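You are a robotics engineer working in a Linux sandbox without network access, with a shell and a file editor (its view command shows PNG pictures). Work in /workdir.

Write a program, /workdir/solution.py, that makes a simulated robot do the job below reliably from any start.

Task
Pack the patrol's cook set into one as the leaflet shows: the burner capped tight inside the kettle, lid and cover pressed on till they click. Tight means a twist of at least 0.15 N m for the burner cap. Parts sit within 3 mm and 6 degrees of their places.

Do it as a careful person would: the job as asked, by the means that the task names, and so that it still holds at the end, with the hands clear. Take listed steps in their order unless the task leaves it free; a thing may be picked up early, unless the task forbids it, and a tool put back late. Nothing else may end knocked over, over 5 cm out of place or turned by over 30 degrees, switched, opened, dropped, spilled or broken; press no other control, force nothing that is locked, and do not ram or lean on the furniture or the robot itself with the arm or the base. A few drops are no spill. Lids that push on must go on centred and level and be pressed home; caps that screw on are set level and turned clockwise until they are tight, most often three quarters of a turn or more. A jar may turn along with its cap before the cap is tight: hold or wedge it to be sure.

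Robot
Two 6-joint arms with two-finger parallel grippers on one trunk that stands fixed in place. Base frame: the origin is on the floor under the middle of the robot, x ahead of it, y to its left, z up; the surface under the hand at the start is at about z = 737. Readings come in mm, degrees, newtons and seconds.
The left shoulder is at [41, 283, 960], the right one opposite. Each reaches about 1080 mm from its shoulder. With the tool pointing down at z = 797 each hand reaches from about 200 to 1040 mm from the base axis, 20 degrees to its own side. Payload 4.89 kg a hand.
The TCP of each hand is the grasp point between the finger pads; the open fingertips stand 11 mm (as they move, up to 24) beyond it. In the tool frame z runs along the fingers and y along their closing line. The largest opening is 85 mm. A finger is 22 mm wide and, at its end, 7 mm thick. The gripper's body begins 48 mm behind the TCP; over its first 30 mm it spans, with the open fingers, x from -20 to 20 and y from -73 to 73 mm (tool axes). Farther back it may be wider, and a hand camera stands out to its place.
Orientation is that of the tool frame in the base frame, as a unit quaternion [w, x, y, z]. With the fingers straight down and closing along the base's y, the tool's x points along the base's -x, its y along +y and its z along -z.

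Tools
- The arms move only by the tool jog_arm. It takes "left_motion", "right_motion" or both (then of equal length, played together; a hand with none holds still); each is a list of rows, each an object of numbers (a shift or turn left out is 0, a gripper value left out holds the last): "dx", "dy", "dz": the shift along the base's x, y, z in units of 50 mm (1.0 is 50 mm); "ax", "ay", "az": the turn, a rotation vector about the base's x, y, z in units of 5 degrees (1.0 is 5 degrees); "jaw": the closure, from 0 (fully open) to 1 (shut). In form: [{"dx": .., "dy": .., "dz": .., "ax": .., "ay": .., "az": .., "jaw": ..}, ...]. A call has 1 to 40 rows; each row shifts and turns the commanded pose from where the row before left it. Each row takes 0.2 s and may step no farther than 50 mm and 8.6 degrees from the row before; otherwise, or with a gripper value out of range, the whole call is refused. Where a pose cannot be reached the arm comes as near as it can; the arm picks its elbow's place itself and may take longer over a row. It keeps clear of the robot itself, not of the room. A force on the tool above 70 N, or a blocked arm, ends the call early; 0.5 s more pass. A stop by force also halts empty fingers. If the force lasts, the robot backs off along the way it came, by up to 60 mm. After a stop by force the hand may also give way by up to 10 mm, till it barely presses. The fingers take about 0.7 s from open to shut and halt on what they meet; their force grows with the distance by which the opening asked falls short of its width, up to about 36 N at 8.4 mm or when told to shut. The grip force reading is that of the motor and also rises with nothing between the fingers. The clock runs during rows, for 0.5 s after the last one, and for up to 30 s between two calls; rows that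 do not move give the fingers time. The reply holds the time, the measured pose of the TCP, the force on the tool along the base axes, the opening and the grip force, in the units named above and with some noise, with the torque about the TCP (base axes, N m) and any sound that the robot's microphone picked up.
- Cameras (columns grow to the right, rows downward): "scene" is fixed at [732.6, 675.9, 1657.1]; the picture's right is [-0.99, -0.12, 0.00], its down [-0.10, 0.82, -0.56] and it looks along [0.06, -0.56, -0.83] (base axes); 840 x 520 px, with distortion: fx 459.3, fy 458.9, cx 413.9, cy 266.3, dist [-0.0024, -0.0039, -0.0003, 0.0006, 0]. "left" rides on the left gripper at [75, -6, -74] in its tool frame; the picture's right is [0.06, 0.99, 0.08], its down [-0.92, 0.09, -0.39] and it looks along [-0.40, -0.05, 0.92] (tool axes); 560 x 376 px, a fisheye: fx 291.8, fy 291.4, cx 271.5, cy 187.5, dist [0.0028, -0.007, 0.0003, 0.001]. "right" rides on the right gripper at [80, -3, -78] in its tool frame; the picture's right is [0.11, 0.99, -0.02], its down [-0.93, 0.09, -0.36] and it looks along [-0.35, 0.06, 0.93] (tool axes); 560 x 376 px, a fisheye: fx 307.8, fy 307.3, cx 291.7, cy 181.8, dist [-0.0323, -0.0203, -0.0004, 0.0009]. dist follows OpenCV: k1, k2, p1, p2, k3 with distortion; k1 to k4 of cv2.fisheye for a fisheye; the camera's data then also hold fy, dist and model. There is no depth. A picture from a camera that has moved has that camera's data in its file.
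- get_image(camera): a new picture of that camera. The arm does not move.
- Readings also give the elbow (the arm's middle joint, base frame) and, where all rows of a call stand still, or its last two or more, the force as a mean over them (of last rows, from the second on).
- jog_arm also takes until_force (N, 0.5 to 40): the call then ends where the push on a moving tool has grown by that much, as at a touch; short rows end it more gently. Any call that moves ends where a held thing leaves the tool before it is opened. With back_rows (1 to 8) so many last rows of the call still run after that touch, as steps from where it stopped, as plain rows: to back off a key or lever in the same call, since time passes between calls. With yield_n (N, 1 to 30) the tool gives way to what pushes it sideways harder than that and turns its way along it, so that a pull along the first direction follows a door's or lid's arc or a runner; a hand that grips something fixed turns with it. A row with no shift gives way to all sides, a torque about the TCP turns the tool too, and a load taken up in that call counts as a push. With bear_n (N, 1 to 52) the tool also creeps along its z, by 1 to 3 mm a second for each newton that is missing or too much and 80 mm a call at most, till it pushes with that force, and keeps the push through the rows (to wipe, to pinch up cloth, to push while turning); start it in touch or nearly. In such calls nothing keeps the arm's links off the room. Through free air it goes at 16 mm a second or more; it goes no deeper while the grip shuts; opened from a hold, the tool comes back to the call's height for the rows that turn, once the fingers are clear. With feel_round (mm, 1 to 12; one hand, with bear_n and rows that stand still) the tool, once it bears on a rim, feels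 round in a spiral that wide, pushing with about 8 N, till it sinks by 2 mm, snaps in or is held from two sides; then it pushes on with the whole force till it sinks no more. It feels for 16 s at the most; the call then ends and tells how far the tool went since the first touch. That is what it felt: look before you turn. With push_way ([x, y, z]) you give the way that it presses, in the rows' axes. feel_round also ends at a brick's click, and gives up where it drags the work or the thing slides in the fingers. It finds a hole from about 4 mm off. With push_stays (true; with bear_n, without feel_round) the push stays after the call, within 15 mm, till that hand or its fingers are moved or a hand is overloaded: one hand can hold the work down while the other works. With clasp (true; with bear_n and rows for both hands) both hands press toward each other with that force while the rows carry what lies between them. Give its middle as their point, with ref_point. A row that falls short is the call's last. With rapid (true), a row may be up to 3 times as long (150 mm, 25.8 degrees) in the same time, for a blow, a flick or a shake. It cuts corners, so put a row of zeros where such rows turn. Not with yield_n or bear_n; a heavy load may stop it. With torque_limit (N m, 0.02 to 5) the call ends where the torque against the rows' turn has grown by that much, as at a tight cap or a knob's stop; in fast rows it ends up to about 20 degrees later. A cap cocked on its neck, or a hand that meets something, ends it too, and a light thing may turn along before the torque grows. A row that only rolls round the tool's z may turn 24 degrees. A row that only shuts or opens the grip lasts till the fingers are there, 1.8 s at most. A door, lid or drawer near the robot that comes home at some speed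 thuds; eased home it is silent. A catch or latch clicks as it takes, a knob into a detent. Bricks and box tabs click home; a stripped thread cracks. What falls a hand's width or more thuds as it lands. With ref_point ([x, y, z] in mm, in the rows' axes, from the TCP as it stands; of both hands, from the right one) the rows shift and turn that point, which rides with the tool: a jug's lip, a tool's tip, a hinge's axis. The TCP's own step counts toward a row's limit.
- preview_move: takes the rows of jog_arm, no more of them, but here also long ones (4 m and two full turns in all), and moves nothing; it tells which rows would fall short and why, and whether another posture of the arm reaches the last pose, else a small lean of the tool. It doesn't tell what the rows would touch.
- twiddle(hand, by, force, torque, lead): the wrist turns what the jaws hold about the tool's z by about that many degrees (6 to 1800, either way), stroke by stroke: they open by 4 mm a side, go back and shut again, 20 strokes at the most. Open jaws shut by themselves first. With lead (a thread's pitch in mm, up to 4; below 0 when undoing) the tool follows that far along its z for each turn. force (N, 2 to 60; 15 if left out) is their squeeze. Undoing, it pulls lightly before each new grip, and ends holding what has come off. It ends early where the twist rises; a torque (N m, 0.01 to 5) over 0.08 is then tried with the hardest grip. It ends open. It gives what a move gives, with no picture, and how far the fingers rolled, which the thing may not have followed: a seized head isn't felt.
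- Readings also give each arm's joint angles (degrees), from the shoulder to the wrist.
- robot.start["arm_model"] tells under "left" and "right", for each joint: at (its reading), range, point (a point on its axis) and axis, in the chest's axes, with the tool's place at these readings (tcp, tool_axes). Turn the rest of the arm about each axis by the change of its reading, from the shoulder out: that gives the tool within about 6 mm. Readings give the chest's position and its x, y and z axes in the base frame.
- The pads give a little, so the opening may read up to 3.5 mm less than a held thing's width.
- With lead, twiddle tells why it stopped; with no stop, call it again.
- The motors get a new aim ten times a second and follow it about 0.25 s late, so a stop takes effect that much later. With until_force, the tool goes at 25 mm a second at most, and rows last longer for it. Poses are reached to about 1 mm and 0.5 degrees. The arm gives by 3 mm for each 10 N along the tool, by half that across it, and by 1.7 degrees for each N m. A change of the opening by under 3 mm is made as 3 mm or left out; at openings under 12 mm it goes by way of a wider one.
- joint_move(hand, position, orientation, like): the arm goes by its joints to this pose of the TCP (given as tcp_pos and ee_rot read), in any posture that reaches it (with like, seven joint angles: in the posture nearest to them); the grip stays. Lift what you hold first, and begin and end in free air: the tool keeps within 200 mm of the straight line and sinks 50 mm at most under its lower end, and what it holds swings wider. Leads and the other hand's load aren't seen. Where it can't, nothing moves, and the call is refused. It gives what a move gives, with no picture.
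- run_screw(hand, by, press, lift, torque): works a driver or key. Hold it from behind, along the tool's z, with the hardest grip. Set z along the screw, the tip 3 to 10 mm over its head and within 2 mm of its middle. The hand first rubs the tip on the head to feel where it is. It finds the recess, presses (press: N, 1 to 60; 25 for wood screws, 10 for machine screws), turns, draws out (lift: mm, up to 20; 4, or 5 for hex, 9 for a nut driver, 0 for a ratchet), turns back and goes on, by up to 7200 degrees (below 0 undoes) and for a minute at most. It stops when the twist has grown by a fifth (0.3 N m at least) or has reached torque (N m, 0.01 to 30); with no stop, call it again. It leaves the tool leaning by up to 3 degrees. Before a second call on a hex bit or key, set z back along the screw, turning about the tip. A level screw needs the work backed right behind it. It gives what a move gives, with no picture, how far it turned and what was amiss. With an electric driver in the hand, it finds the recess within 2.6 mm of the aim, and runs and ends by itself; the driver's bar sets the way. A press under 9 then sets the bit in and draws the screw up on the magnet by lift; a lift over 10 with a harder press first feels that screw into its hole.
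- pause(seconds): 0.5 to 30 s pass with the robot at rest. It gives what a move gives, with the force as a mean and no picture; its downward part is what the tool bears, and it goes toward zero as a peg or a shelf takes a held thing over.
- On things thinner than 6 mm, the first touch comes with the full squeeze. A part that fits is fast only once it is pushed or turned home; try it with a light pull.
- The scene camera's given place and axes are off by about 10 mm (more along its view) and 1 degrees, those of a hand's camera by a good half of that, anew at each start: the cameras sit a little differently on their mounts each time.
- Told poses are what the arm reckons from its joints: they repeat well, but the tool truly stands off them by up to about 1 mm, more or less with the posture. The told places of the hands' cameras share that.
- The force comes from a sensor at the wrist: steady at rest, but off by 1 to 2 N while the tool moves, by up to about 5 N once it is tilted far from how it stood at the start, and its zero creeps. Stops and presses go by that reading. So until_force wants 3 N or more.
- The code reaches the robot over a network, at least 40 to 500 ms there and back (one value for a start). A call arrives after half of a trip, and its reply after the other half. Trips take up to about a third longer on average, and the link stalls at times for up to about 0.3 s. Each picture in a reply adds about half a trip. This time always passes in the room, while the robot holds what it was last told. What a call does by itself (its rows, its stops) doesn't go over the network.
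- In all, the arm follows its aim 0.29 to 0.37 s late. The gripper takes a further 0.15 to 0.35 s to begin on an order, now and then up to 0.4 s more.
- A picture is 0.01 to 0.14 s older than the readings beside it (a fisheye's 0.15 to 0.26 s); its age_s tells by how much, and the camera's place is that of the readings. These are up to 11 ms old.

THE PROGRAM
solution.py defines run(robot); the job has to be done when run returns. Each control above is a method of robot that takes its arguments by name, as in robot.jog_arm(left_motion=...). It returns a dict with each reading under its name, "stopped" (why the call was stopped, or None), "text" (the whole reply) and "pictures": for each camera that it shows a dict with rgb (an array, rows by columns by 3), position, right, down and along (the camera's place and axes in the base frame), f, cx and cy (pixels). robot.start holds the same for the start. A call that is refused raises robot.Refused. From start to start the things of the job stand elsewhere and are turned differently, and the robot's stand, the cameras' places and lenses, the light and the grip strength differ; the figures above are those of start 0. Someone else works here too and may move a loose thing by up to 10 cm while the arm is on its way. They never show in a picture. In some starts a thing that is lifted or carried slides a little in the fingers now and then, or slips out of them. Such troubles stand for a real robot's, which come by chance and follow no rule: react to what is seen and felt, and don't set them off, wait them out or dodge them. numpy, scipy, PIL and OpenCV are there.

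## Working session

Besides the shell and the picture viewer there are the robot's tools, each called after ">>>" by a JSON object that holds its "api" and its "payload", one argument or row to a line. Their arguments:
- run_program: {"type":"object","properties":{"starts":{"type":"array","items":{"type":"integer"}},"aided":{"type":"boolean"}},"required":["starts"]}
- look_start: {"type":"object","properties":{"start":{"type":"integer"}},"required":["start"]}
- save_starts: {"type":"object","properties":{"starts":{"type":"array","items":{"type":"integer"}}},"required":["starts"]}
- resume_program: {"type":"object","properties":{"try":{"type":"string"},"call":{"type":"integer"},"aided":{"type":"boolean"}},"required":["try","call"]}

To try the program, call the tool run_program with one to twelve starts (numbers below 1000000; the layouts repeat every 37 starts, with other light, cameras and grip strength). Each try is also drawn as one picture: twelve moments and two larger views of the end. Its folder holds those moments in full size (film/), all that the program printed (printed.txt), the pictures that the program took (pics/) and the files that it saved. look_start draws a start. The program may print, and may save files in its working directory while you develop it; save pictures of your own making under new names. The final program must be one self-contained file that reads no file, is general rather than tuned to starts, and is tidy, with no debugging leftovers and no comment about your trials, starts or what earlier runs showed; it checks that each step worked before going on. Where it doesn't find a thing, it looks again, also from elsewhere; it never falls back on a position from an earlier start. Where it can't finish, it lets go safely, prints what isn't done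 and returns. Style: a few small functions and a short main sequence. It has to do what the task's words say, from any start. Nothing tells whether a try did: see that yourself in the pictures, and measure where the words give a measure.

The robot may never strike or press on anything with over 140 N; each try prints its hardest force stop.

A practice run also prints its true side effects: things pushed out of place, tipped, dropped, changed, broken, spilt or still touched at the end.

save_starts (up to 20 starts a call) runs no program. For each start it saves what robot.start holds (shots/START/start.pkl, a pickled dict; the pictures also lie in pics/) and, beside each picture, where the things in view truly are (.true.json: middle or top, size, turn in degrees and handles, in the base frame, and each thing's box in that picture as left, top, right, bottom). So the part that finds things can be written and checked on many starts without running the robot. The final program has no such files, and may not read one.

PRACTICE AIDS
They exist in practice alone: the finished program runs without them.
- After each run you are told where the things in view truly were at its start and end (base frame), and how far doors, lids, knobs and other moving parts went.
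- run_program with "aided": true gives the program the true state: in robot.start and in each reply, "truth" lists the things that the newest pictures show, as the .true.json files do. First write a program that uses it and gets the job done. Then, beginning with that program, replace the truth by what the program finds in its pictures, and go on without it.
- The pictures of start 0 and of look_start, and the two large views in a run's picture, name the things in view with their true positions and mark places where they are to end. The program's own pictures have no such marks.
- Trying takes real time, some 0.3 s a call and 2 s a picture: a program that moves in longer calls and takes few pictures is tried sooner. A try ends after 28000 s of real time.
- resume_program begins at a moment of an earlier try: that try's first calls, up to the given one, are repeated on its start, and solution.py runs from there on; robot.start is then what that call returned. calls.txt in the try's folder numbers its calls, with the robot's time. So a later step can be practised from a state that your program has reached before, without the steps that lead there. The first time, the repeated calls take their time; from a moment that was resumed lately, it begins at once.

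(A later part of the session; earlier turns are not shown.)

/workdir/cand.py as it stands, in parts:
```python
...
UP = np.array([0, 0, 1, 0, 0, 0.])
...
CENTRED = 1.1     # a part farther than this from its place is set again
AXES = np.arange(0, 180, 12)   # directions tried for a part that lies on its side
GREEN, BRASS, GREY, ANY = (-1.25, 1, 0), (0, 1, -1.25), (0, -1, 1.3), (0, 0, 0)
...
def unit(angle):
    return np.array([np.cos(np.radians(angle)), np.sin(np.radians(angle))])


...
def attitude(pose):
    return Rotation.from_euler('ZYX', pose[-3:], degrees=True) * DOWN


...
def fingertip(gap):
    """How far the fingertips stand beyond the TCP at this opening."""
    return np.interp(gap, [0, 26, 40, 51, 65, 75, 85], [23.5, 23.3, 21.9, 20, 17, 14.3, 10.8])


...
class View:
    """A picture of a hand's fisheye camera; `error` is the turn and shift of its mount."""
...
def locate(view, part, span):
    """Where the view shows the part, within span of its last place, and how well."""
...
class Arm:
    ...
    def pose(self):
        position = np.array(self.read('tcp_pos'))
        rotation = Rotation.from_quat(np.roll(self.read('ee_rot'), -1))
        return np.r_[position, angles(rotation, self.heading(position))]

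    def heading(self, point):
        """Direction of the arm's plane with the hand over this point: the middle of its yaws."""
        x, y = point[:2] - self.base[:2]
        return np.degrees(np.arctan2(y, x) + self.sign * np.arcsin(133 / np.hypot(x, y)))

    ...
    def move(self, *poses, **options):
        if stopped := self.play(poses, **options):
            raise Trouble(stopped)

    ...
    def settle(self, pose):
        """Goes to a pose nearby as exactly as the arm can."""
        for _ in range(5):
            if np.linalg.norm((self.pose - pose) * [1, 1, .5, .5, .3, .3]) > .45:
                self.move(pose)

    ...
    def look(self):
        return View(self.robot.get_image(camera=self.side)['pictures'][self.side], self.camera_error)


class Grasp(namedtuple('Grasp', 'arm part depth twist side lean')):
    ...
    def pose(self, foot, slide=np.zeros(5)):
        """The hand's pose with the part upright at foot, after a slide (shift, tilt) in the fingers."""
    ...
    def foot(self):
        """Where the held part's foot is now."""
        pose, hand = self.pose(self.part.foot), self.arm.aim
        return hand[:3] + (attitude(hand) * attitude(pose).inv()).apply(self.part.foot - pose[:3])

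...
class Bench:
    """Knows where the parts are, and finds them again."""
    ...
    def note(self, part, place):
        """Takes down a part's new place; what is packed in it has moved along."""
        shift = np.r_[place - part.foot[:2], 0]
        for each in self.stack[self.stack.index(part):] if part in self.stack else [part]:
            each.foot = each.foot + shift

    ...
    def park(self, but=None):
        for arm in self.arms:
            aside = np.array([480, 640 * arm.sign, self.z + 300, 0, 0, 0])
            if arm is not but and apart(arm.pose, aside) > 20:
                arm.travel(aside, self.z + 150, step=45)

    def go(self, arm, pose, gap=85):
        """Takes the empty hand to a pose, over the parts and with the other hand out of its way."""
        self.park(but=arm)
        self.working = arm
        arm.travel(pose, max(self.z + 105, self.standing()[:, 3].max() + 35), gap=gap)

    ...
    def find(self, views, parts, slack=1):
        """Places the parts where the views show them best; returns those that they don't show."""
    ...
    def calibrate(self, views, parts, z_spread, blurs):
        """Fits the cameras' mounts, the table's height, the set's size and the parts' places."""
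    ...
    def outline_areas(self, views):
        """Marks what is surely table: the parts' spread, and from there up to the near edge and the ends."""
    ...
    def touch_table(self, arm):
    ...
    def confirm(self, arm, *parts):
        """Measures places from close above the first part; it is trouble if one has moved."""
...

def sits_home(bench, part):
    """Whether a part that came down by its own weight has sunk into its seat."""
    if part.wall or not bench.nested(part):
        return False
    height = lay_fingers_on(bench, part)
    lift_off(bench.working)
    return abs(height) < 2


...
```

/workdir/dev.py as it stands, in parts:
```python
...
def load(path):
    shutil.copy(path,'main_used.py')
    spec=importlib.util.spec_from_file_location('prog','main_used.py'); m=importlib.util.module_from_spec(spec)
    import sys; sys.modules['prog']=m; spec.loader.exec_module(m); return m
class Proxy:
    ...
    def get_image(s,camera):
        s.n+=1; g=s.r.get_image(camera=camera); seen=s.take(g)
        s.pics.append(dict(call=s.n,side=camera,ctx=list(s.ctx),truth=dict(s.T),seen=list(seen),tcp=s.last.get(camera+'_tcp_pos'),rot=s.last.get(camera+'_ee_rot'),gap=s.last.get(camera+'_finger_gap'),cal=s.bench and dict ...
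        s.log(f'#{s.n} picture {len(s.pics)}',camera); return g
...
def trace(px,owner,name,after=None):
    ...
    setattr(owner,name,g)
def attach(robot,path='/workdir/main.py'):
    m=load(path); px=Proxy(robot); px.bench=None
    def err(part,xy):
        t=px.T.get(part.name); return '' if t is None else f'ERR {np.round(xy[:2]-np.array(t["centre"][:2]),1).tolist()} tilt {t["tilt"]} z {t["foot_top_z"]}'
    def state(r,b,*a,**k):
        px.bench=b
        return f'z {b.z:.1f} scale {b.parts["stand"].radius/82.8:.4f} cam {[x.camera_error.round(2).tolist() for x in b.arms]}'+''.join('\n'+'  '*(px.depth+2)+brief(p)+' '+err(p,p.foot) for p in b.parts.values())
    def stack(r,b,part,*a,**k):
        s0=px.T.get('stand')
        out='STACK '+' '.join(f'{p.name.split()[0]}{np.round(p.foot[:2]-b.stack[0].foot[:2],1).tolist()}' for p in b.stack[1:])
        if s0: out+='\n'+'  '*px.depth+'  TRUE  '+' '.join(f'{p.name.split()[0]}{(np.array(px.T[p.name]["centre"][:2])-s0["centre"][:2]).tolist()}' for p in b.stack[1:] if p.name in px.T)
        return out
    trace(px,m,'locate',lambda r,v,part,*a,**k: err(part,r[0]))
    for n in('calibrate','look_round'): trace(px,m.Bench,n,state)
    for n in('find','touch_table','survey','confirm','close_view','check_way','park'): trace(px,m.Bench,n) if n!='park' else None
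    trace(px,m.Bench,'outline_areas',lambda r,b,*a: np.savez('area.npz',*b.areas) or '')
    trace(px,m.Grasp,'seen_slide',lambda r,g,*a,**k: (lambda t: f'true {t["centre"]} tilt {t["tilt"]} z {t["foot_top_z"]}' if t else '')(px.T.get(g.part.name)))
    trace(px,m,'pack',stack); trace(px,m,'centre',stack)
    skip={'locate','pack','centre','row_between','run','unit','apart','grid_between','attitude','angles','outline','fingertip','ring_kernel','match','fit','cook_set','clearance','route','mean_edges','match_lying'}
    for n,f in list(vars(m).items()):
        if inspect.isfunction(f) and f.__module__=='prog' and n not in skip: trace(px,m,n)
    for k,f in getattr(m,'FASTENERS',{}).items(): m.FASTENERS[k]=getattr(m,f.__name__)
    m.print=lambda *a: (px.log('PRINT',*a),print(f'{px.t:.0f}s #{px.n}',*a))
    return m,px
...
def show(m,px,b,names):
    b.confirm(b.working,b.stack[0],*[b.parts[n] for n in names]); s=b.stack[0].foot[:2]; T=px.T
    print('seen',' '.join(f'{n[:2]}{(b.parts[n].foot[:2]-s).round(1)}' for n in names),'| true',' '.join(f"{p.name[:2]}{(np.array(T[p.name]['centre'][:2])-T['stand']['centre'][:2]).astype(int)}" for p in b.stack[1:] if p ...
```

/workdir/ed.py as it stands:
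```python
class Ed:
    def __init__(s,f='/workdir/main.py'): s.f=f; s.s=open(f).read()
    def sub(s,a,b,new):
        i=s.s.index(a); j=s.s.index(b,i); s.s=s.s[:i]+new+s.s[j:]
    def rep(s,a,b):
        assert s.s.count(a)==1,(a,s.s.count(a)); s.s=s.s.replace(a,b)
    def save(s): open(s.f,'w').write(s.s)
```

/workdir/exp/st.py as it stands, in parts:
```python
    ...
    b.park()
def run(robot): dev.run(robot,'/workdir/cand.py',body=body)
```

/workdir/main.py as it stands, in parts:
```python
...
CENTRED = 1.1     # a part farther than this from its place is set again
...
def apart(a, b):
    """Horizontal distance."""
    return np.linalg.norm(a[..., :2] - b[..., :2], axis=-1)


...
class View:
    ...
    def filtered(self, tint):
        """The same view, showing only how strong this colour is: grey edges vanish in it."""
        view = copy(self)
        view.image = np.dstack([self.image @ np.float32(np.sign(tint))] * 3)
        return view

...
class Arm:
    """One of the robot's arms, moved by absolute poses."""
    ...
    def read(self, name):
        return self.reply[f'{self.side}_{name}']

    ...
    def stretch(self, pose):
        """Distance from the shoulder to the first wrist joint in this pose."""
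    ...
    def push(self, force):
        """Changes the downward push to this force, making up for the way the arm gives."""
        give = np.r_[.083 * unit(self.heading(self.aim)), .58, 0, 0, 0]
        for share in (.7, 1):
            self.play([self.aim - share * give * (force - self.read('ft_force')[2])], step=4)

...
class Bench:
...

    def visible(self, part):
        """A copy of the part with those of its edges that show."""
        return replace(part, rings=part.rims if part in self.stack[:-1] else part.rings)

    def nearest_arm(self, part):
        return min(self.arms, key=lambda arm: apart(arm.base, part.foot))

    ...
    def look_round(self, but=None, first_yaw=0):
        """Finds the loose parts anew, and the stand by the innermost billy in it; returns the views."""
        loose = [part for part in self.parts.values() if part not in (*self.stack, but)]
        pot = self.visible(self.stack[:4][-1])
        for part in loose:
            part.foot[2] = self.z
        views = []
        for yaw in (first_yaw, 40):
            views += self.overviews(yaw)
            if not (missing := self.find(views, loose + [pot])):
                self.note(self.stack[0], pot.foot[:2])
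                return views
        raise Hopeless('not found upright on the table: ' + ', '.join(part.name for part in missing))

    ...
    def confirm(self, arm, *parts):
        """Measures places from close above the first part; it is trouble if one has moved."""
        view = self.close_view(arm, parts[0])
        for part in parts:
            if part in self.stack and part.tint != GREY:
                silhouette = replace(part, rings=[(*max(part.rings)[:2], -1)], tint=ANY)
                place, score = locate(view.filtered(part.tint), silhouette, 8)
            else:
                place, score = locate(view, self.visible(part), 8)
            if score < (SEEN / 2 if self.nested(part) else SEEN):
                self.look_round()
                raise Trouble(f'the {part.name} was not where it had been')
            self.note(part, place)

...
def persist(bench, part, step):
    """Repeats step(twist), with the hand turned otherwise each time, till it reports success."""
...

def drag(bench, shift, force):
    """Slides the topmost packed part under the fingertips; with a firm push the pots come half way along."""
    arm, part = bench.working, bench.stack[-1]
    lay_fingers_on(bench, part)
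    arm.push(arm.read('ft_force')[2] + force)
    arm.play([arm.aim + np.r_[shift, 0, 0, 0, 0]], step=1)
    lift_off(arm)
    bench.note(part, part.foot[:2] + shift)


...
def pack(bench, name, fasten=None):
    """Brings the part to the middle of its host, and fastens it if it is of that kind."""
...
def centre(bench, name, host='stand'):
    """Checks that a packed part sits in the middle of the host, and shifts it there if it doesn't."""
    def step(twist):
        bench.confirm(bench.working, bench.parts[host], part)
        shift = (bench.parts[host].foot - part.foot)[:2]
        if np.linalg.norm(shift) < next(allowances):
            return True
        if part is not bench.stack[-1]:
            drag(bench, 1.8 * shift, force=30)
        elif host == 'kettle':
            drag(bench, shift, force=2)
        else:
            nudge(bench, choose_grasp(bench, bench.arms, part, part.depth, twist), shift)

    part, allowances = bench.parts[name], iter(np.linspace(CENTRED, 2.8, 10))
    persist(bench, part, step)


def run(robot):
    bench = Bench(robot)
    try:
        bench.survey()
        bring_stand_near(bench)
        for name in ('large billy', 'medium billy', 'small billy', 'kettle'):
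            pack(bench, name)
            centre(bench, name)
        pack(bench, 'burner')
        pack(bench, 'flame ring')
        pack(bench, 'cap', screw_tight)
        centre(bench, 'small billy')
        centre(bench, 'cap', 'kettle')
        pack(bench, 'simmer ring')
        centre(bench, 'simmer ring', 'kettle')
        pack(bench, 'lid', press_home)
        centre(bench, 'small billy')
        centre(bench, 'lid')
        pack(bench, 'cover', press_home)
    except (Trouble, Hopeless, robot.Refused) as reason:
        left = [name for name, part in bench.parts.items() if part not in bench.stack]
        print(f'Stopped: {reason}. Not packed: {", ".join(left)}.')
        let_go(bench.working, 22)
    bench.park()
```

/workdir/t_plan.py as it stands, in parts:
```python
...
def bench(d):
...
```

```bash
cd /workdir && python3 - <<'E'
from ed import Ed
e=Ed('/workdir/cand.py')
e.rep('''def sits_home(bench, part):''','''def square_up(bench):
    """Pushes the billies' rims in from four sides as far as they belong, which centres them in the stand."""
    arm, (stand, *billies, kettle) = bench.working, bench.stack[:5]
    bench.confirm(arm, stand)
    for yaw in arm.heading(stand.foot) + np.arange(-135, 136, 90):
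        turn, inward = [yaw, 15, 0], np.r_[unit(yaw), 0, 0, 0, 0]
        middle = np.r_[stand.foot - attitude(turn).apply([-FLANK, 0, fingertip(0) - 4.5]), turn]
        rims = [middle + (billy.seat + billy.height) * UP - billy.radius * inward for billy in billies]
        bench.go(arm, rims[0] - 10 * inward + 10 * UP, gap=0)
        for rim in rims:
            arm.settle(rim - 7 * inward)
            arm.move(rim, step=1)
    bench.note(kettle, stand.foot[:2])


def sits_home(bench, part):''')
e.rep('''AXES = np''','''FLANK = 11
AXES = np''')
e.save()
E
cat >> dev.py <<'E'
def rebuild(m,px,run,packed,at):
    import glob,os
    from ds import pic
    F=sorted((f for f in glob.glob(f'/workdir/runs/{run}/pics/*.png') if not os.path.basename(f).startswith('000_')),key=lambda f:int(os.path.basename(f).split('_')[0]))
    px.start=dict(px.start); px.start['pictures']={k:px.r.get_image(camera=k)['pictures'][k] for k in('left','right')}
    b=m.Bench(px); V=lambda f: m.View(pic(f),b.arms['right' in os.path.basename(f)].camera_error)
    views=[V(f) for f in F[:12]]; P=b.parts; parts=list(P.values()); dis=[P[n] for n in('stand','cover','lid','simmer ring','flame ring')]
    b.find(views,dis,slack=4); b.calibrate(views,dis,10,(8,8,6,6,4,4,3,2,2)); b.find(views,parts); b.outline_areas(views)
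    keep={p:p.foot.copy() for p in parts}
    for p in parts[:packed]: p.foot=np.r_[at,b.z+p.seat]
    for a in b.arms:
        if a.pose[2]<b.z+140: a.move(a.aim+m.UP*(b.z+140-a.pose[2]))
    b.z=np.mean([b.touch_table(a) for a in b.arms])
    for p in parts: p.foot=keep[p]
    b.calibrate(views+[V(f) for f in F[12:22]],parts,.01,(10,8,6,4,3,2,2,1.5,1.5,1,1))
    for p in parts[:packed]: p.foot=np.r_[at,b.z+p.seat]
    b.stack=parts[:packed]; px.bench=b
    return b
E
cat > exp/sq2.py <<'E'
import sys,json
sys.path.insert(0,'/workdir')
import dev, numpy as np
C=json.load(open('/workdir/exp/cfg.json'))
def body(m,px):
    b=dev.rebuild(m,px,C['run'],C['packed'],C['at']); b.working=b.arms[0]
    def show():
        b.confirm(b.working,b.stack[0]); v=b.working.look(); s=b.stack[0].foot; T=px.T; out=[]
        for p in b.stack[1:5]:
            q=m.replace(p,rings=p.rims,foot=np.r_[s[:2]+np.array(T[p.name]['centre'][:2])-T['stand']['centre'][:2],p.foot[2]]); out.append(f'{p.name[:2]}{(m.locate(v,q,2)[0]-s[:2]).round(1)}')
        print(b.working.side,'seen',*out,'| true',*[f"{p.name[:2]}{(np.array(T[p.name]['centre'][:2])-T['stand']['centre'][:2]).astype(int)}" for p in b.stack[1:5]],'stand',s[:2].round(1),T['stand']['centre'][:2])
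    show()
    for side,flank in C['rounds']:
        m.FLANK=flank; b.working=b.arms[side]; print('flank',flank); m.square_up(b); show()
    b.park()
def run(robot): dev.run(robot,'/workdir/cand.py',body=body)
E
echo '{"run":"052_start189","packed":5,"at":[802,18],"rounds":[[0,11],[0,11],[1,11],[0,8],[0,11],[0,11]]}' > exp/cfg.json; cp exp/sq2.py solution.py
```

```text
(no output)
```

>>> {"api": "resume_program", "payload": {
  "try": "052_start189",
  "call": 231,
  "aided": true
}}

```text
start 189: the program ran to its end; ended at 1183 s after 297 calls; force stops 0; side effects: cook burner on the floor; picture: runs/054_start189/film.png
truly, at the start (base frame, mm): cooker stand middle [830.0, 44.0, 757.0], turned -82.0 degrees; large billy middle [651.0, -156.0, 759.0], turned -90.0 degrees; medium billy middle [876.0, -165.0, 761.0], turned -118.0 degrees; small billy middle [861.0, 283.0, 763.0], turned -1.0 degrees; camp kettle middle [639.0, 243.0, 763.0], turned 109.0 degrees; spirit burner middle [625.0, 55.0, 745.0], turned -96.0 degrees; flame ring middle [657.0, 347.0, 741.0], turned -8.0 degrees; simmer ring middle [694.0, 460.0, 739.0], turned -73.0 degrees; burner cap middle [669.0, -32.0, 742.0], turned -157.0 degrees; camp kettle lid middle [849.0, 495.0, 744.0], turned -39.0 degrees; cooker cover middle [806.0, -478.0, 771.0], turned -112.0 degrees
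truly, at the end (base frame, mm): cooker stand middle [802.0, 18.0, 757.0], turned -85.0 degrees; large billy middle [802.0, 18.0, 763.0], turned -78.0 degrees; medium billy middle [803.0, 18.0, 769.0], turned -107.0 degrees; small billy middle [802.0, 18.0, 775.0], turned -19.0 degrees; camp kettle middle [802.0, 19.0, 779.0], turned 94.0 degrees; spirit burner middle [385.0, 638.0, 5.0], turned -75.0 degrees; flame ring middle [657.0, 347.0, 741.0], turned -8.0 degrees; simmer ring middle [694.0, 460.0, 739.0], turned -73.0 degrees; burner cap middle [669.0, -32.0, 742.0], turned -157.0 degrees; camp kettle lid middle [849.0, 495.0, 744.0], turned -39.0 degrees; cooker cover middle [806.0, -478.0, 771.0], turned -112.0 degrees
left seen la[-0.3 -0. ] me[ 3.2 -2.2] sm[0.6 0. ] ke[0.3 0.5] | true la[0 0] me[1 0] sm[0 0] ke[0 1] stand [803.5  20.1] [802.0, 18.0]
flank 11
left seen la[-0.4 -0.2] me[ 3.2 -2.3] sm[ 0.5 -0.2] ke[0.2 0.3] | true la[0 0] me[1 0] sm[0 0] ke[0 1] stand [803.6  20.3] [802.0, 18.0]
flank 11
left seen la[-0.4 -0.2] me[ 3.1 -2.4] sm[ 0.5 -0.1] ke[0.2 0.4] | true la[0 0] me[1 0] sm[0 0] ke[0 1] stand [803.4  20.1] [802.0, 18.0]
flank 11
right seen la[-0.5 -0.3] me[ 3. -2.] sm[ 0.5 -0. ] ke[0.1 0.5] | true la[0 0] me[1 0] sm[0 0] ke[0 1] stand [803.1  16.9] [802.0, 18.0]
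flank 8
left seen la[-0.4 -0.1] me[ 3.  -2.4] sm[ 0.5 -0. ] ke[0.1 0.5] | true la[0 0] me[1 0] sm[0 0] ke[0 1] stand [803.4  20.2] [802.0, 18.0]
flank 11
left seen la[-0.4 -0.1] me[ 3.1 -2.4] sm[ 0.5 -0.1] ke[0.2 0.4] | true la[0 0] me[1 0] sm[0 0] ke[0 1] stand [803.5  20. ] [802.0, 18.0]
flank 11
left seen la[-0.4 -0. ] me[ 3.1 -2.3] sm[0.5 0. ] ke[0.1 0.5] | true la[0 0] me[1 0] sm[0 0] ke[0 1] stand [803.4  20.1] [802.0, 18.0]
END calls 295 pictures 20 time 1182 cpu 35
```

```bash
cd /workdir; head -5 solution.py; cp main.py solution.py; cmp main.py exp/main_v8.py && echo "main is v8"; diff main.py cand.py; ls runs | tail -4; cat runs/054_start189/printed.txt; grep -v "^ *< \(go\|close_view\)" runs/054_start189/trace.txt | cut -c1-210 | sed -n '1,140p'
```

```text
import sys,json
sys.path.insert(0,'/workdir')
import dev, numpy as np
C=json.load(open('/workdir/exp/cfg.json'))
def body(m,px):
main is v8
22a23
> FLANK = 11
968a970,984
> 
> 
> def square_up(bench):
>     """Pushes the billies' rims in from four sides as far as they belong, which centres them in the stand."""
>     arm, (stand, *billies, kettle) = bench.working, bench.stack[:5]
>     bench.confirm(arm, stand)
>     for yaw in arm.heading(stand.foot) + np.arange(-135, 136, 90):
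>         turn, inward = [yaw, 15, 0], np.r_[unit(yaw), 0, 0, 0, 0]
>         middle = np.r_[stand.foot - attitude(turn).apply([-FLANK, 0, fingertip(0) - 4.5]), turn]
>         rims = [middle + (billy.seat + billy.height) * UP - billy.radius * inward for billy in billies]
>         bench.go(arm, rims[0] - 10 * inward + 10 * UP, gap=0)
>         for rim in rims:
>             arm.settle(rim - 7 * inward)
>             arm.move(rim, step=1)
>     bench.note(kettle, stand.foot[:2])
052_start199
052_start200
053_start189
054_start189
left seen la[-0.3 -0. ] me[ 3.2 -2.2] sm[0.6 0. ] ke[0.3 0.5] | true la[0 0] me[1 0] sm[0 0] ke[0 1] stand [803.5  20.1] [802.0, 18.0]
flank 11
left seen la[-0.4 -0.2] me[ 3.2 -2.3] sm[ 0.5 -0.2] ke[0.2 0.3] | true la[0 0] me[1 0] sm[0 0] ke[0 1] stand [803.6  20.3] [802.0, 18.0]
flank 11
left seen la[-0.4 -0.2] me[ 3.1 -2.4] sm[ 0.5 -0.1] ke[0.2 0.4] | true la[0 0] me[1 0] sm[0 0] ke[0 1] stand [803.4  20.1] [802.0, 18.0]
flank 11
right seen la[-0.5 -0.3] me[ 3. -2.] sm[ 0.5 -0. ] ke[0.1 0.5] | true la[0 0] me[1 0] sm[0 0] ke[0 1] stand [803.1  16.9] [802.0, 18.0]
flank 8
left seen la[-0.4 -0.1] me[ 3.  -2.4] sm[ 0.5 -0. ] ke[0.1 0.5] | true la[0 0] me[1 0] sm[0 0] ke[0 1] stand [803.4  20.2] [802.0, 18.0]
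flank 11
left seen la[-0.4 -0.1] me[ 3.1 -2.4] sm[ 0.5 -0.1] ke[0.2 0.4] | true la[0 0] me[1 0] sm[0 0] ke[0 1] stand [803.5  20. ] [802.0, 18.0]
flank 11
left seen la[-0.4 -0. ] me[ 3.1 -2.3] sm[0.5 0. ] ke[0.1 0.5] | true la[0 0] me[1 0] sm[0 0] ke[0 1] stand [803.4  20.1] [802.0, 18.0]
END calls 295 pictures 20 time 1182 cpu 35
> find([], [stand,cover,lid,simmer ring,flame ring], slack=4)
< find [] 
> calibrate([], [stand,cover,lid,simmer ring,flame ring], 10, [8,8,6,6,4,4,3,2,2])
< calibrate  z 731.8 scale 1.0230 cam [[-0.43, 0.24, 0.13, 0.06, -4.81, 7.12], [0.37, 0.18, -0.36, -1.88, 0.86, -11.58]]
    <stand [828.7, 46.9, 731.8]> ERR [26.7, 28.9] tilt 0 z [732.0, 782.0]
    <large billy [0.0, 0.0, 731.8]> ERR [-802.0, -18.0] tilt 0 z [736.0, 790.0]
    <medium billy [0.0, 0.0, 731.8]> ERR [-803.0, -18.0] tilt 0 z [740.0, 798.0]
    <small billy [0.0, 0.0, 731.8]> ERR [-802.0, -18.0] tilt 0 z [744.0, 805.0]
    <kettle [0.0, 0.0, 731.8]> ERR [-802.0, -19.0] tilt 0 z [748.0, 809.0]
    <burner [0.0, 0.0, 731.8]> ERR [-803.0, -19.0] tilt 0 z [770.0, 796.0]
    <flame ring [655.3, 351.0, 731.8]> ERR [-1.7, 4.0] tilt 0 z [732.0, 750.0]
    <cap [0.0, 0.0, 731.8]> ERR [-669.0, 32.0] tilt 0 z [732.0, 752.0]
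    <simmer ring [691.7, 463.8, 731.8]> ERR [-2.3, 3.8] tilt 0 z [732.0, 746.0]
    <lid [846.6, 498.8, 731.8]> ERR [-2.4, 3.8] tilt 0 z [732.0, 755.0]
    <cover [804.6, -475.2, 731.8]> ERR [-1.4, 2.8] tilt 0 z [732.0, 809.0]
> find([], [stand,large billy,medium billy,small billy,kettle,burner,flame ring,cap,simmer ring,lid,cover])
< find [] 
> outline_areas([])
< outline_areas  
#1 550.5s L 4 [0.0, 0.0, 60.8, 0.0, 0.0, 0.0]   -> [802.8, 19.0, 872.2] F [-0.7, -0.3, -1.5] Tz 0.0 gap 40.8  
> touch_table(left)
  #2 553.5s L 11 [-60.4, 246.0, -26.7, 0.2, -0.0, 17.7] [0.0]  -> [742.3, 264.7, 845.1] F [-0.5, -1.1, -0.9] Tz 0.0 gap 40.8  
  #3 560.1s L 29 [0.1, 0.1, -71.9, 0.1, 0.1, -0.2]  {'until_force': 3.5} -> [742.9, 264.4, 773.3] F [-0.3, -0.6, 0.6] Tz 0.02 gap 40.8  
  #4 561.6s L 34 [-0.2, 0.3, -40.0, 0.1, 0.1, 0.0]  {'until_force': 3.5} -> [742.5, 265.3, 773.2] F [-0.2, -1.2, 1.0] Tz 0.02 gap 40.8 STOP stopped in row 4 (left hand): the force on the tool changed by as much
< touch_table 749.70 
> touch_table(right)
  #5 565.8s L 17 [-262.5, 374.7, 258.6, 0.1, 0.1, 1.9]   -> [479.5, 639.9, 1031.2] F [-0.2, -1.0, -0.7] Tz 0.02 gap 40.8  
  #6 571.4s R 19 [224.6, 492.7, -188.1, 0.0, -0.2, 11.9] [0.0]  -> [705.2, -147.9, 846.0] F [0.3, -0.4, 0.5] Tz -0.02 gap 0.0  
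  #7 578.0s R 29 [-0.1, 0.2, -72.4, -0.0, 0.1, -0.1]  {'until_force': 3.5} -> [705.8, -148.1, 773.2] F [-0.1, -0.3, 1.2] Tz 0.0 gap 0.0  
  #8 582.2s R 34 [-0.4, 0.3, -40.0, -0.0, 0.1, -0.1]  {'until_force': 3.5} -> [705.1, -148.0, 756.3] F [0.3, -0.4, 1.5] Tz 0.01 gap 0.0 STOP stopped in row 18 (right hand): the force on the tool changed by as m
< touch_table 732.80 
> calibrate([], [stand,large billy,medium billy,small billy,kettle,burner,flame ring,cap,simmer ring,lid,cover], 0.01, [10,8,6,4,3,2,2,1.50,1.50,1,1])
< calibrate  z 741.2 scale 1.0254 cam [[-0.33, 0.26, 0.14, 4.43, -10.51, 13.45], [0.54, 0.18, -0.38, 1.44, -3.17, -4.73]]
    <stand [830.6, 43.3, 741.2]> ERR [28.6, 25.3] tilt 0 z [732.0, 782.0]
    <large billy [651.7, -156.3, 741.2]> ERR [-150.3, -174.3] tilt 0 z [736.0, 790.0]
    <medium billy [875.1, -165.9, 741.2]> ERR [72.1, -183.9] tilt 0 z [740.0, 798.0]
    <small billy [861.4, 282.4, 741.2]> ERR [59.4, 264.4] tilt 0 z [744.0, 805.0]
    <kettle [639.0, 242.8, 741.2]> ERR [-163.0, 223.8] tilt 0 z [748.0, 809.0]
    <burner [625.0, 54.7, 741.2]> ERR [-178.0, 35.7] tilt 0 z [770.0, 796.0]
    <flame ring [657.6, 346.9, 741.2]> ERR [0.6, -0.1] tilt 0 z [732.0, 750.0]
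    <cap [669.5, -32.7, 741.2]> ERR [0.5, -0.7] tilt 0 z [732.0, 752.0]
    <simmer ring [693.9, 459.4, 741.2]> ERR [-0.1, -0.6] tilt 0 z [732.0, 746.0]
    <lid [848.2, 494.3, 741.2]> ERR [-0.8, -0.7] tilt 0 z [732.0, 755.0]
    <cover [805.9, -477.9, 741.2]> ERR [-0.1, 0.1] tilt 0 z [732.0, 809.0]
> confirm(left, <stand [802.0, 18.0, 741.2]>)
  > close_view(left, <stand [802.0, 18.0, 741.2]>)
    #9 588.8s R 19 [-225.1, -492.0, 284.9, -0.0, 0.1, -12.1]   -> [480.4, -639.1, 1040.9] F [0.7, 0.0, 0.4] Tz 0.01 gap 0.0  
    #10 594.6s L 22 [353.2, -573.8, -115.1, -6.5, 11.0, 60.7] [85.0]  -> [831.9, 65.4, 915.8] F [-1.0, -0.1, 0.7] Tz 0.05 gap 85.2  HEARD thud
    #11 picture 1 left
  > locate(<stand [802.0, 18.0, 741.2]>, 8)
  < locate [[803.53, 20.09],0.56] ERR [1.5, 2.1] tilt 0 z [732.0, 782.0]
< confirm  
#12 picture 2 left
> locate(<large billy [803.5, 20.1, 745.2]>, 2)
< locate [[803.23, 20.06],0.58] ERR [1.2, 2.1] tilt 0 z [736.0, 790.0]
> locate(<medium billy [804.5, 20.1, 749.1]>, 2)
< locate [[806.71, 17.84],0.43] ERR [3.7, -0.2] tilt 0 z [740.0, 798.0]
> locate(<small billy [803.5, 20.1, 753.1]>, 2)
< locate [[804.17, 20.1],0.75] ERR [2.2, 2.1] tilt 0 z [744.0, 805.0]
> locate(<kettle [803.5, 21.1, 757.0]>, 2)
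< locate [[803.8, 20.58],0.75] ERR [1.8, 1.6] tilt 0 z [748.0, 809.0]
> square_up()
  > confirm(left, <stand [803.5, 20.1, 741.2]>)
    > close_view(left, <stand [803.5, 20.1, 741.2]>)
      #13 596.9s L 5 [1.9, 2.6, 0.3, 0.1, -0.0, 0.2] [85.0]  -> [834.1, 68.1, 916.1] F [-1.1, -0.4, 0.1] Tz 0.04 gap 85.2  
      #14 picture 3 left
    > locate(<stand [803.5, 20.1, 741.2]>, 8)
    < locate [[803.44, 19.93],0.59] ERR [1.4, 1.9] tilt 0 z [732.0, 782.0]
  < confirm  
  #15 605.3s L 32 [54.4, -7.1, -86.6, 0.6, 0.5, -215.1] [0.0]  -> [888.5, 61.5, 828.5] F [-1.3, -0.2, 0.8] Tz 0.01 gap 0.0  
  #16 606.7s L 3 [-2.6, -1.5, -9.4, 0.1, -0.2, -0.0]   -> [886.0, 59.8, 819.1] F [-0.4, -0.2, 0.6] Tz 0.03 gap 0.0  
  #17 609.5s L 10 [-6.3, -3.1, 0.3, -0.1, 0.0, -0.1]   -> [879.3, 56.0, 819.2] F [-0.4, -0.1, 0.1] Tz 0.01 gap 0.0  
  #18 610.9s L 3 [1.2, 0.9, 8.3, -0.1, 0.0, -0.1]   -> [880.3, 56.4, 827.5] F [-0.8, -0.2, -0.4] Tz 0.0 gap 0.0  
  #19 612.3s L 3 [0.2, 0.4, 0.1, -0.1, 0.0, -0.1]   -> [880.5, 57.8, 827.7] F [-0.4, 0.0, -0.3] Tz 0.0 gap 0.0  
  #20 613.8s L 3 [0.1, -0.3, -0.0, -0.1, 0.0, -0.1]   -> [880.9, 57.5, 827.9] F [-0.5, -0.6, -0.2] Tz 0.02 gap 0.0  
  #21 616.6s L 10 [-6.4, -3.2, -0.1, 0.1, -0.2, 0.2]   -> [874.6, 54.0, 827.4] F [-0.5, -0.2, -0.8] Tz 0.02 gap 0.0  
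  #22 618.0s L 3 [0.9, 0.6, 7.9, 0.2, 0.0, 0.0]   -> [875.4, 54.5, 835.3] F [-0.9, -0.8, 0.0] Tz 0.01 gap 0.0  
  #23 620.6s L 9 [-6.3, -3.0, 0.1, 0.2, 0.0, 0.0]   -> [869.3, 51.8, 835.7] F [-0.2, 0.1, 0.1] Tz 0.01 gap 0.0  
  #24 624.5s L 16 [-106.9, 53.5, -5.9, 0.0, -0.1, 90.1] [0.0]  -> [761.6, 105.9, 829.6] F [-0.2, -0.5, 0.7] Tz -0.01 gap 0.0  
  #25 625.9s L 3 [1.6, -3.1, -10.0, -0.2, 0.0, 0.1]   -> [763.8, 102.9, 819.5] F [0.0, -0.9, 1.0] Tz 0.0 gap 0.0  
  #26 627.3s L 3 [-0.1, -0.2, 0.1, -0.2, 0.0, 0.1]   -> [763.8, 103.2, 819.7] F [-0.4, -0.6, 1.1] Tz 0.0 gap 0.0  
  #27 628.7s L 3 [-0.1, -0.4, -0.0, 0.2, -0.1, 0.0]   -> [764.2, 102.4, 819.7] F [-0.5, -0.6, 0.7] Tz -0.02 gap 0.0  
  #28 630.1s L 3 [-0.3, 0.0, -0.0, -0.0, -0.0, -0.1]   -> [763.1, 101.8, 819.6] F [0.0, -0.1, 0.5] Tz 0.0 gap 0.0  
  #29 631.5s L 3 [0.2, 0.3, 0.0, -0.0, -0.0, -0.1]   -> [764.0, 102.5, 819.6] F [0.1, -0.3, 0.6] Tz 0.01 gap 0.0  
  #30 634.1s L 9 [2.8, -6.3, 0.0, -0.0, 0.0, 0.2]   -> [766.6, 96.4, 819.1] F [-0.1, -0.7, 0.7] Tz 0.0 gap 0.0  
  #31 635.5s L 3 [-0.5, 0.9, 8.3, -0.0, -0.0, -0.1]   -> [766.0, 96.7, 827.9] F [0.3, -0.8, 0.7] Tz -0.01 gap 0.0  
  #32 636.9s L 3 [0.1, 0.3, -0.1, -0.0, 0.0, 0.1]   -> [765.6, 97.5, 828.1] F [0.1, -0.8, 0.8] Tz -0.02 gap 0.0  
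  #33 638.3s L 3 [0.3, -0.1, -0.2, -0.0, 0.0, 0.1]   -> [765.6, 97.5, 828.1] F [-0.3, -0.6, 0.8] Tz -0.01 gap 0.0  
  #34 639.7s L 3 [0.3, -0.1, -0.2, -0.0, -0.0, -0.1]   -> [766.9, 97.3, 827.2] F [-0.1, -0.3, 1.0] Tz 0.0 gap 0.0  
  #35 641.1s L 3 [-0.4, -0.0, 0.2, -0.0, -0.0, -0.1]   -> [766.2, 96.8, 827.4] F [0.3, -0.7, 0.6] Tz 0.01 gap 0.0  
  #36 643.7s L 9 [3.0, -6.1, 0.1, -0.0, 0.0, 0.1]   -> [769.3, 91.3, 827.2] F [-0.4, -0.3, 0.5] Tz -0.02 gap 0.0  
  #37 645.1s L 3 [-0.5, 0.7, 8.0, -0.0, 0.0, 0.1]   -> [768.8, 91.5, 835.5] F [0.3, -0.9, 0.4] Tz 0.0 gap 0.0  
  #38 647.7s L 9 [3.0, -6.1, -0.0, -0.0, -0.0, -0.1]   -> [771.0, 85.8, 835.4] F [-0.1, 0.3, 0.8] Tz 0.01 gap 0.0  
  #39 651.7s L 16 [-53.2, -106.9, -5.8, 0.0, -0.0, 89.9] [0.0]  -> [718.2, -21.5, 829.8] F [-0.1, -0.4, 1.2] Tz 0.01 gap 0.0  
  #40 653.1s L 3 [2.7, 1.4, -10.1, 0.0, -0.0, 0.2]   -> [721.0, -20.2, 819.7] F [-0.4, -0.7, 0.9] Tz 0.0 gap 0.0  
  #41 655.8s L 10 [6.2, 3.2, -0.0, 0.1, -0.0, -0.1]   -> [727.4, -16.7, 819.4] F [-0.4, -0.4, 0.1] Tz 0.01 gap 0.0  
  #42 657.2s L 3 [-1.1, -0.6, 8.2, 0.1, -0.0, -0.1]   -> [726.3, -17.6, 827.8] F [-0.4, -0.2, 0.2] Tz 0.01 gap 0.0  
  #43 660.0s L 9 [6.2, 3.2, -0.1, 0.1, -0.0, -0.1]   -> [732.0, -13.9, 827.3] F [-0.6, -0.3, 0.2] Tz 0.01 gap 0.0  
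  #44 661.4s L 3 [-0.7, -0.7, 7.9, -0.1, 0.1, 0.1]   -> [732.5, -14.7, 835.5] F [-0.3, -0.6, 0.4] Tz -0.02 gap 0.0  
  #45 662.8s L 3 [-0.5, -0.1, -0.0, -0.1, 0.1, 0.1]   -> [731.7, -15.3, 835.6] F [-0.1, 0.1, 0.7] Tz 0.01 gap 0.0  
  #46 664.2s L 3 [-0.1, 0.2, -0.1, -0.1, 0.1, 0.1]   -> [731.2, -14.3, 835.6] F [0.2, -0.5, 0.6] Tz -0.02 gap 0.0  
  #47 665.6s L 3 [0.2, -0.3, -0.1, -0.1, 0.1, 0.1]   -> [731.5, -15.1, 835.5] F [-0.5, -0.5, 0.5] Tz 0.0 gap 0.0  
  #48 668.4s L 10 [6.3, 3.2, -0.0, 0.1, -0.0, -0.1]   -> [737.8, -11.7, 835.4] F [-0.3, -0.4, 0.7] Tz 0.0 gap 0.0  
  #49 672.4s L 16 [106.8, -53.6, -5.8, 0.1, 0.0, 89.9] [0.0]  -> [844.9, -65.5, 829.6] F [-1.3, 0.1, 0.2] Tz 0.07 gap 0.0  
  #50 673.8s L 3 [-1.5, 2.8, -10.0, 0.1, -0.1, 0.1]   -> [843.6, -63.2, 819.8] F [-0.9, -0.4, 0.2] Tz 0.08 gap 0.0  
  #51 675.1s L 3 [-0.2, 0.3, -0.1, -0.1, 0.1, -0.1]   -> [843.0, -62.5, 819.8] F [-0.9, -0.2, 0.0] Tz 0.05 gap 0.0  
  #52 677.7s L 9 [-2.9, 6.2, -0.1, -0.1, 0.1, -0.1]   -> [840.0, -56.3, 819.6] F [-0.9, -0.5, -0.4] Tz 0.06 gap 0.0  
  #53 679.1s L 3 [0.6, -1.0, 8.1, 0.0, -0.0, 0.1]   -> [840.6, -57.3, 827.3] F [-0.7, 0.4, -0.7] Tz 0.02 gap 0.0  
  #54 681.7s L 9 [-3.0, 6.3, 0.2, 0.0, -0.0, 0.1]   -> [838.1, -51.2, 827.7] F [-1.3, 0.1, -0.3] Tz 0.06 gap 0.0  
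  #55 683.1s L 3 [0.3, -0.9, 7.7, 0.0, -0.0, 0.1]   -> [838.5, -51.8, 835.2] F [-1.3, 0.1, -0.7] Tz 0.06 gap 0.0  
  #56 685.7s L 9 [-3.2, 6.2, 0.1, 0.0, -0.0, 0.1]   -> [835.1, -46.0, 835.4] F [-0.5, -0.7, -0.1] Tz 0.04 gap 0.0  
< square_up  
> confirm(left, <stand [803.4, 19.9, 741.2]>)
  > close_view(left, <stand [803.4, 19.9, 741.2]>)
    #57 688.9s L 12 [-0.8, 114.0, 80.9, 1.5, -0.1, -54.9] [85.0]  -> [833.8, 68.8, 916.6] F [-0.3, -0.4, 0.5] Tz 0.02 gap 84.8  
    #58 picture 4 left
  > locate(<stand [803.4, 19.9, 741.2]>, 8)
  < locate [[803.56, 20.28],0.62] ERR [1.6, 2.3] tilt 0 z [732.0, 782.0]
< confirm  
#59 picture 5 left
> locate(<large billy [803.6, 20.3, 745.2]>, 2)
< locate [[803.19, 20.07],0.60] ERR [1.2, 2.1] tilt 0 z [736.0, 790.0]
> locate(<medium billy [804.6, 20.3, 749.1]>, 2)
< locate [[806.79, 18.0],0.42] ERR [3.8, 0.0] tilt 0 z [740.0, 798.0]
> locate(<small billy [803.6, 20.3, 753.1]>, 2)
< locate [[804.08, 20.1],0.74] ERR [2.1, 2.1] tilt 0 z [744.0, 805.0]
> locate(<kettle [803.6, 21.3, 757.0]>, 2)
< locate [[803.72, 20.6],0.75] ERR [1.7, 1.6] tilt 0 z [748.0, 809.0]
> square_up()
  > confirm(left, <stand [803.6, 20.3, 741.2]>)
    > close_view(left, <stand [803.6, 20.3, 741.2]>)
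      #60 691.2s L 5 [0.4, 0.0, -0.1, 0.2, 0.0, -0.0] [85.0]  -> [834.5, 69.1, 916.5] F [-0.4, -0.8, 0.0] Tz 0.01 gap 84.8  
      #61 picture 6 left
    > locate(<stand [803.6, 20.3, 741.2]>, 8)
    < locate [[803.44, 20.35],0.60] ERR [1.4, 2.3] tilt 0 z [732.0, 782.0]
  < confirm  
  #62 699.4s L 32 [54.2, -7.3, -86.8, 0.6, 0.5, -215.0] [0.0]  -> [888.5, 61.1, 828.5] F [-0.8, -0.5, 0.4] Tz 0.03 gap 0.0  
  #63 700.8s L 3 [-2.6, -1.1, -9.4, -0.1, 0.0, -0.0]   -> [885.7, 60.5, 818.7] F [-0.6, -0.6, 0.8] Tz 0.03 gap 0.0  
  #64 702.1s L 3 [0.1, -0.1, 0.5, -0.1, 0.0, -0.0]   -> [885.9, 60.5, 819.6] F [-0.7, -0.1, 0.2] Tz 0.02 gap 0.0  
  #65 704.9s L 10 [-6.3, -3.2, 0.0, 0.1, -0.2, -0.0]   -> [879.7, 56.8, 820.1] F [-0.2, -0.4, -0.1] Tz 0.02 gap 0.0  
```

```bash
cd /workdir && d=runs/052_start194; paste <(ls $d/pics/*.png | sort -V | grep -v /000_) <(grep get_image $d/calls.txt) | tail -16; echo '{"run":"052_start194","packed":10,"at":[796,2],"rounds":[[0,11],[0,11],[1,11],[0,8],[0,11],[1,11]]}' > exp/cfg.json; cp exp/sq2.py solution.py
```

```text
runs/052_start194/pics/700_left.png	645 1456.4 s get_image
runs/052_start194/pics/715_left.png	659 1483.4 s get_image
runs/052_start194/pics/718_right.png	662 1491.5 s get_image
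runs/052_start194/pics/720_right.png	664 1496.8 s get_image
runs/052_start194/pics/723_right.png	667 1501.8 s get_image
runs/052_start194/pics/727_right.png	671 1509.1 s get_image
runs/052_start194/pics/729_right.png	673 1512.1 s get_image
runs/052_start194/pics/734_right.png	678 1525.7 s get_image
runs/052_start194/pics/736_right.png	680 1530.4 s get_image
runs/052_start194/pics/738_right.png	682 1535.0 s get_image
runs/052_start194/pics/740_right.png	684 1539.5 s get_image
runs/052_start194/pics/745_right.png	688 1548.5 s get_image
runs/052_start194/pics/753_right.png	696 1561.2 s get_image
runs/052_start194/pics/755_right.png	698 1569.0 s get_image
runs/052_start194/pics/763_right.png	706 1590.1 s get_image
runs/052_start194/pics/777_right.png	720 1618.0 s get_image
```

```bash
cd /workdir; cmp solution.py exp/sq2.py && echo "harness in place"; cat exp/cfg.json; ls runs | tail -2
```

```text
harness in place
{"run":"052_start194","packed":10,"at":[796,2],"rounds":[[0,11],[0,11],[1,11],[0,8],[0,11],[1,11]]}
053_start189
054_start189
```

>>> {"api": "resume_program", "payload": {
  "try": "052_start194",
  "call": 659,
  "aided": true
}}

```text
start 194: the program ran to its end; ended at 2223 s after 329 calls; force stops 0; side effects: none; picture: runs/055_start194/film.png
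truly, at the start (base frame, mm): cooker stand middle [915.0, -218.0, 765.0], turned -100.0 degrees; large billy middle [790.0, -14.0, 767.0], turned 174.0 degrees; medium billy middle [979.0, 17.0, 769.0], turned 173.0 degrees; small billy middle [797.0, -649.0, 770.0], turned -176.0 degrees; camp kettle middle [750.0, -435.0, 770.0], turned 171.0 degrees; spirit burner middle [939.0, 209.0, 754.0], turned -166.0 degrees; flame ring middle [757.0, -132.0, 750.0], turned 4.0 degrees; simmer ring middle [1046.0, -279.0, 748.0], turned 162.0 degrees; burner cap middle [843.0, 252.0, 751.0], turned -80.0 degrees; camp kettle lid middle [934.0, 332.0, 752.0], turned 25.0 degrees; cooker cover middle [942.0, -450.0, 778.0], turned 11.0 degrees
truly, at the end (base frame, mm): cooker stand middle [795.0, 2.0, 765.0], turned -83.0 degrees; large billy middle [796.0, 3.0, 770.0], turned -166.0 degrees; medium billy middle [796.0, 3.0, 776.0], turned 165.0 degrees; small billy middle [795.0, 2.0, 782.0], turned -130.0 degrees; camp kettle middle [795.0, 2.0, 785.0], turned -160.0 degrees; camp kettle lid middle [795.0, 2.0, 819.0], turned 1.0 degrees; cooker cover middle [960.0, -546.0, 778.0], turned 10.0 degrees
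left seen la[ 0.  -1.3] me[-2.7 -1.1] sm[0.4 0.1] ke[ 0.2 -0. ] | true la[ 0 -1] me[-2  0] sm[1 1] ke[0 0] stand [795.5   3.6] [795.0, 2.0]
flank 11
left seen la[-0.2 -0.8] me[-2.3  0.3] sm[1.1 1.2] ke[0.9 1.1] | true la[0 0] me[-1  1] sm[2 2] ke[1 2] stand [795.4   3.4] [795.0, 2.0]
flank 11
left seen la[-0.2 -0.7] me[-1.7 -0.2] sm[1. 1.] ke[0.8 1. ] | true la[0 0] me[-1  1] sm[2 2] ke[1 1] stand [795.4   3.4] [795.0, 2.0]
flank 11
right seen la[-0.4 -0.9] me[-2.3  0.2] sm[ 0.9 -0.7] ke[ 0.7 -0.8] | true la[0 0] me[0 0] sm[2 0] ke[ 1 -1] stand [795.5   2.1] [795.0, 2.0]
flank 8
left seen la[0.3 2.7] me[-0.6  3.2] sm[1.8 3.4] ke[1.7 3.2] | true la[1 4] me[1 4] sm[2 4] ke[2 4] stand [795.5   3.6] [795.0, 2.0]
flank 11
left seen la[0.9 0.9] me[2.2 3.5] sm[0.2 0. ] ke[ 0.  -0.2] | true la[2 2] me[2 2] sm[1 1] ke[0 0] stand [795.6   3.6] [795.0, 2.0]
flank 11
right seen la[0.4 0.3] me[2.5 2.3] sm[-0.5 -0.6] ke[-0.7 -0.8] | true la[1 1] me[1 1] sm[0 0] ke[0 0] stand [795.8   2.5] [795.0, 2.0]
END calls 327 pictures 20 time 2223 cpu 33
```

```bash
cd /workdir && cp main.py solution.py && cp main.py cand.py && python3 - <<'E'
from ed import Ed
e=Ed('/workdir/cand.py')
e.rep('''def drag(bench, shift, force):
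    """Slides the topmost packed part under the fingertips; with a firm push the pots come half way along."""
''','''def drag(bench, shift):
    """Slides the topmost packed part under a light push of the fingertips."""
''')
e.rep("arm.push(arm.read('ft_force')[2] + force)","arm.push(arm.read('ft_force')[2] + 2)")
e.rep('''        if part is not bench.stack[-1]:
            drag(bench, 1.8 * shift, force=30)
        elif host == 'kettle':
            drag(bench, shift, force=2)
''','''        if host == 'kettle':
            drag(bench, shift)
''')
e.rep('''    """Checks that a packed part sits in the middle''','''    """Checks that the part packed last sits in the middle''')
e.rep('''def run(robot):''','''def push_rims_in(bench, arm, yaw):
    """Brings the side of the shut fingers up to where each billy's rim belongs, from the outermost on."""
    stand, *billies = bench.stack[:4]
    turn, inward = [yaw, 15, 0], np.r_[unit(yaw), 0, 0, 0, 0]
    middle = np.r_[stand.foot - attitude(turn).apply([-10.6, 0, fingertip(0) - 4.5]), turn]
    rims = [middle + (billy.seat + billy.height) * UP - billy.radius * inward for billy in billies]
    ready = rims[0] - 10 * inward + 10 * UP
    bench.go(arm, ready, gap=0)
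    arm.settle(ready)
    for rim in rims:
        arm.move(rim - 7 * inward, rim, step=1.5, until_force=12)


def square_up(bench):
    """Centres the billies again, from four sides: turning and pressing on their contents shifts them."""
    def step(twist):
        arm = bench.nearest_arm(stand)
        bench.confirm(arm, stand)
        for yaw in arm.heading(stand.foot) + twist / 4 + np.arange(-135, 136, 90):
            push_rims_in(bench, arm, yaw)
        bench.note_stack(stand.foot[:2])
        bench.confirm(arm, stand, innermost)
        return apart(stand.foot, innermost.foot) < 2 * CENTRED

    stand, innermost = bench.parts['stand'], bench.parts['small billy']
    persist(bench, innermost, step)


def run(robot):''')
e.rep('''        pack(bench, 'cap', screw_tight)
        centre(bench, 'small billy')
''','''        pack(bench, 'cap', screw_tight)
''')
e.rep('''        centre(bench, 'small billy')
        centre(bench, 'lid')''','''        square_up(bench)
        centre(bench, 'lid')''')
e.rep('''    def visible(self, part):''','''    def note_stack(self, place):
        for part in self.stack:
            self.note(part, place)

    def visible(self, part):''')
e.rep("self.note(self.stack[0], pot.foot[:2])","self.note_stack(pot.foot[:2])")
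e.rep("locate(view.filtered(part.tint), silhouette, 8)","locate(view.filtered(part.tint), silhouette, 12)")
e.save()
E
diff main.py cand.py; python3 -m pyflakes cand.py 2>&1 | head; python3 - <<'E'
import re,pickle,numpy as np,cand as m
F=[eval(x) for x in re.findall(r' F (\[.*?\])',open('/workdir/runs/055_start194/trace.txt').read())]
print('max side force',np.hypot(*np.array(F)[:,:2].T).max().round(1),'max z',np.array(F)[:,2].max())
class Rb: start=pickle.load(open('shots/0/start.pkl','rb'))
a=m.Arm(Rb,'left')
for tw in (0,20,-20):
  for d in range(780,1000):
    foot=np.r_[a.base[:2]+d*m.unit(-28),745]; worst=0
    for yaw in a.heading(foot)+tw+np.arange(-135,136,90):
        turn=[yaw,15,0]; inward=np.r_[m.unit(yaw),0,0,0,0]
        mid=np.r_[foot-m.attitude(turn).apply([-10.6,0,19]),turn]
        p=mid+66*m.UP-90*inward; q=p.copy(); q[2]=745+130
        worst=max(worst,a.stretch(p),a.stretch(q),a.stretch(mid+72*m.UP-63*inward))
    if worst>m.REACH: print(tw,'reach limit for the stand',d); break
E
```

```text
437a438,441
>     def note_stack(self, place):
>         for part in self.stack:
>             self.note(part, place)
> 
579c583
<                 self.note(self.stack[0], pot.foot[:2])
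---
>                 self.note_stack(pot.foot[:2])
599c603
<                 place, score = locate(view.filtered(part.tint), silhouette, 8)
---
>                 place, score = locate(view.filtered(part.tint), silhouette, 12)
961,962c965,966
< def drag(bench, shift, force):
<     """Slides the topmost packed part under the fingertips; with a firm push the pots come half way along."""
---
> def drag(bench, shift):
>     """Slides the topmost packed part under a light push of the fingertips."""
965c969
<     arm.push(arm.read('ft_force')[2] + force)
---
>     arm.push(arm.read('ft_force')[2] + 2)
1043c1047
<     """Checks that a packed part sits in the middle of the host, and shifts it there if it doesn't."""
---
>     """Checks that the part packed last sits in the middle of the host, and shifts it there if it doesn't."""
1049,1052c1053,1054
<         if part is not bench.stack[-1]:
<             drag(bench, 1.8 * shift, force=30)
<         elif host == 'kettle':
<             drag(bench, shift, force=2)
---
>         if host == 'kettle':
>             drag(bench, shift)
1059a1062,1089
> def push_rims_in(bench, arm, yaw):
>     """Brings the side of the shut fingers up to where each billy's rim belongs, from the outermost on."""
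>     stand, *billies = bench.stack[:4]
>     turn, inward = [yaw, 15, 0], np.r_[unit(yaw), 0, 0, 0, 0]
>     middle = np.r_[stand.foot - attitude(turn).apply([-10.6, 0, fingertip(0) - 4.5]), turn]
>     rims = [middle + (billy.seat + billy.height) * UP - billy.radius * inward for billy in billies]
>     ready = rims[0] - 10 * inward + 10 * UP
>     bench.go(arm, ready, gap=0)
>     arm.settle(ready)
>     for rim in rims:
>         arm.move(rim - 7 * inward, rim, step=1.5, until_force=12)
> 
> 
> def square_up(bench):
>     """Centres the billies again, from four sides: turning and pressing on their contents shifts them."""
>     def step(twist):
>         arm = bench.nearest_arm(stand)
>         bench.confirm(arm, stand)
>         for yaw in arm.heading(stand.foot) + twist / 4 + np.arange(-135, 136, 90):
>             push_rims_in(bench, arm, yaw)
>         bench.note_stack(stand.foot[:2])
>         bench.confirm(arm, stand, innermost)
>         return apart(stand.foot, innermost.foot) < 2 * CENTRED
> 
>     stand, innermost = bench.parts['stand'], bench.parts['small billy']
>     persist(bench, innermost, step)
> 
> 
1071d1100
<         centre(bench, 'small billy')
1076c1105
<         centre(bench, 'small billy')
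---
>         square_up(bench)
python3.13: No module named pyflakes
max side force 2.7 max z 1.7
0 reach limit for the stand 875
20 reach limit for the stand 870
-20 reach limit for the stand 874
```

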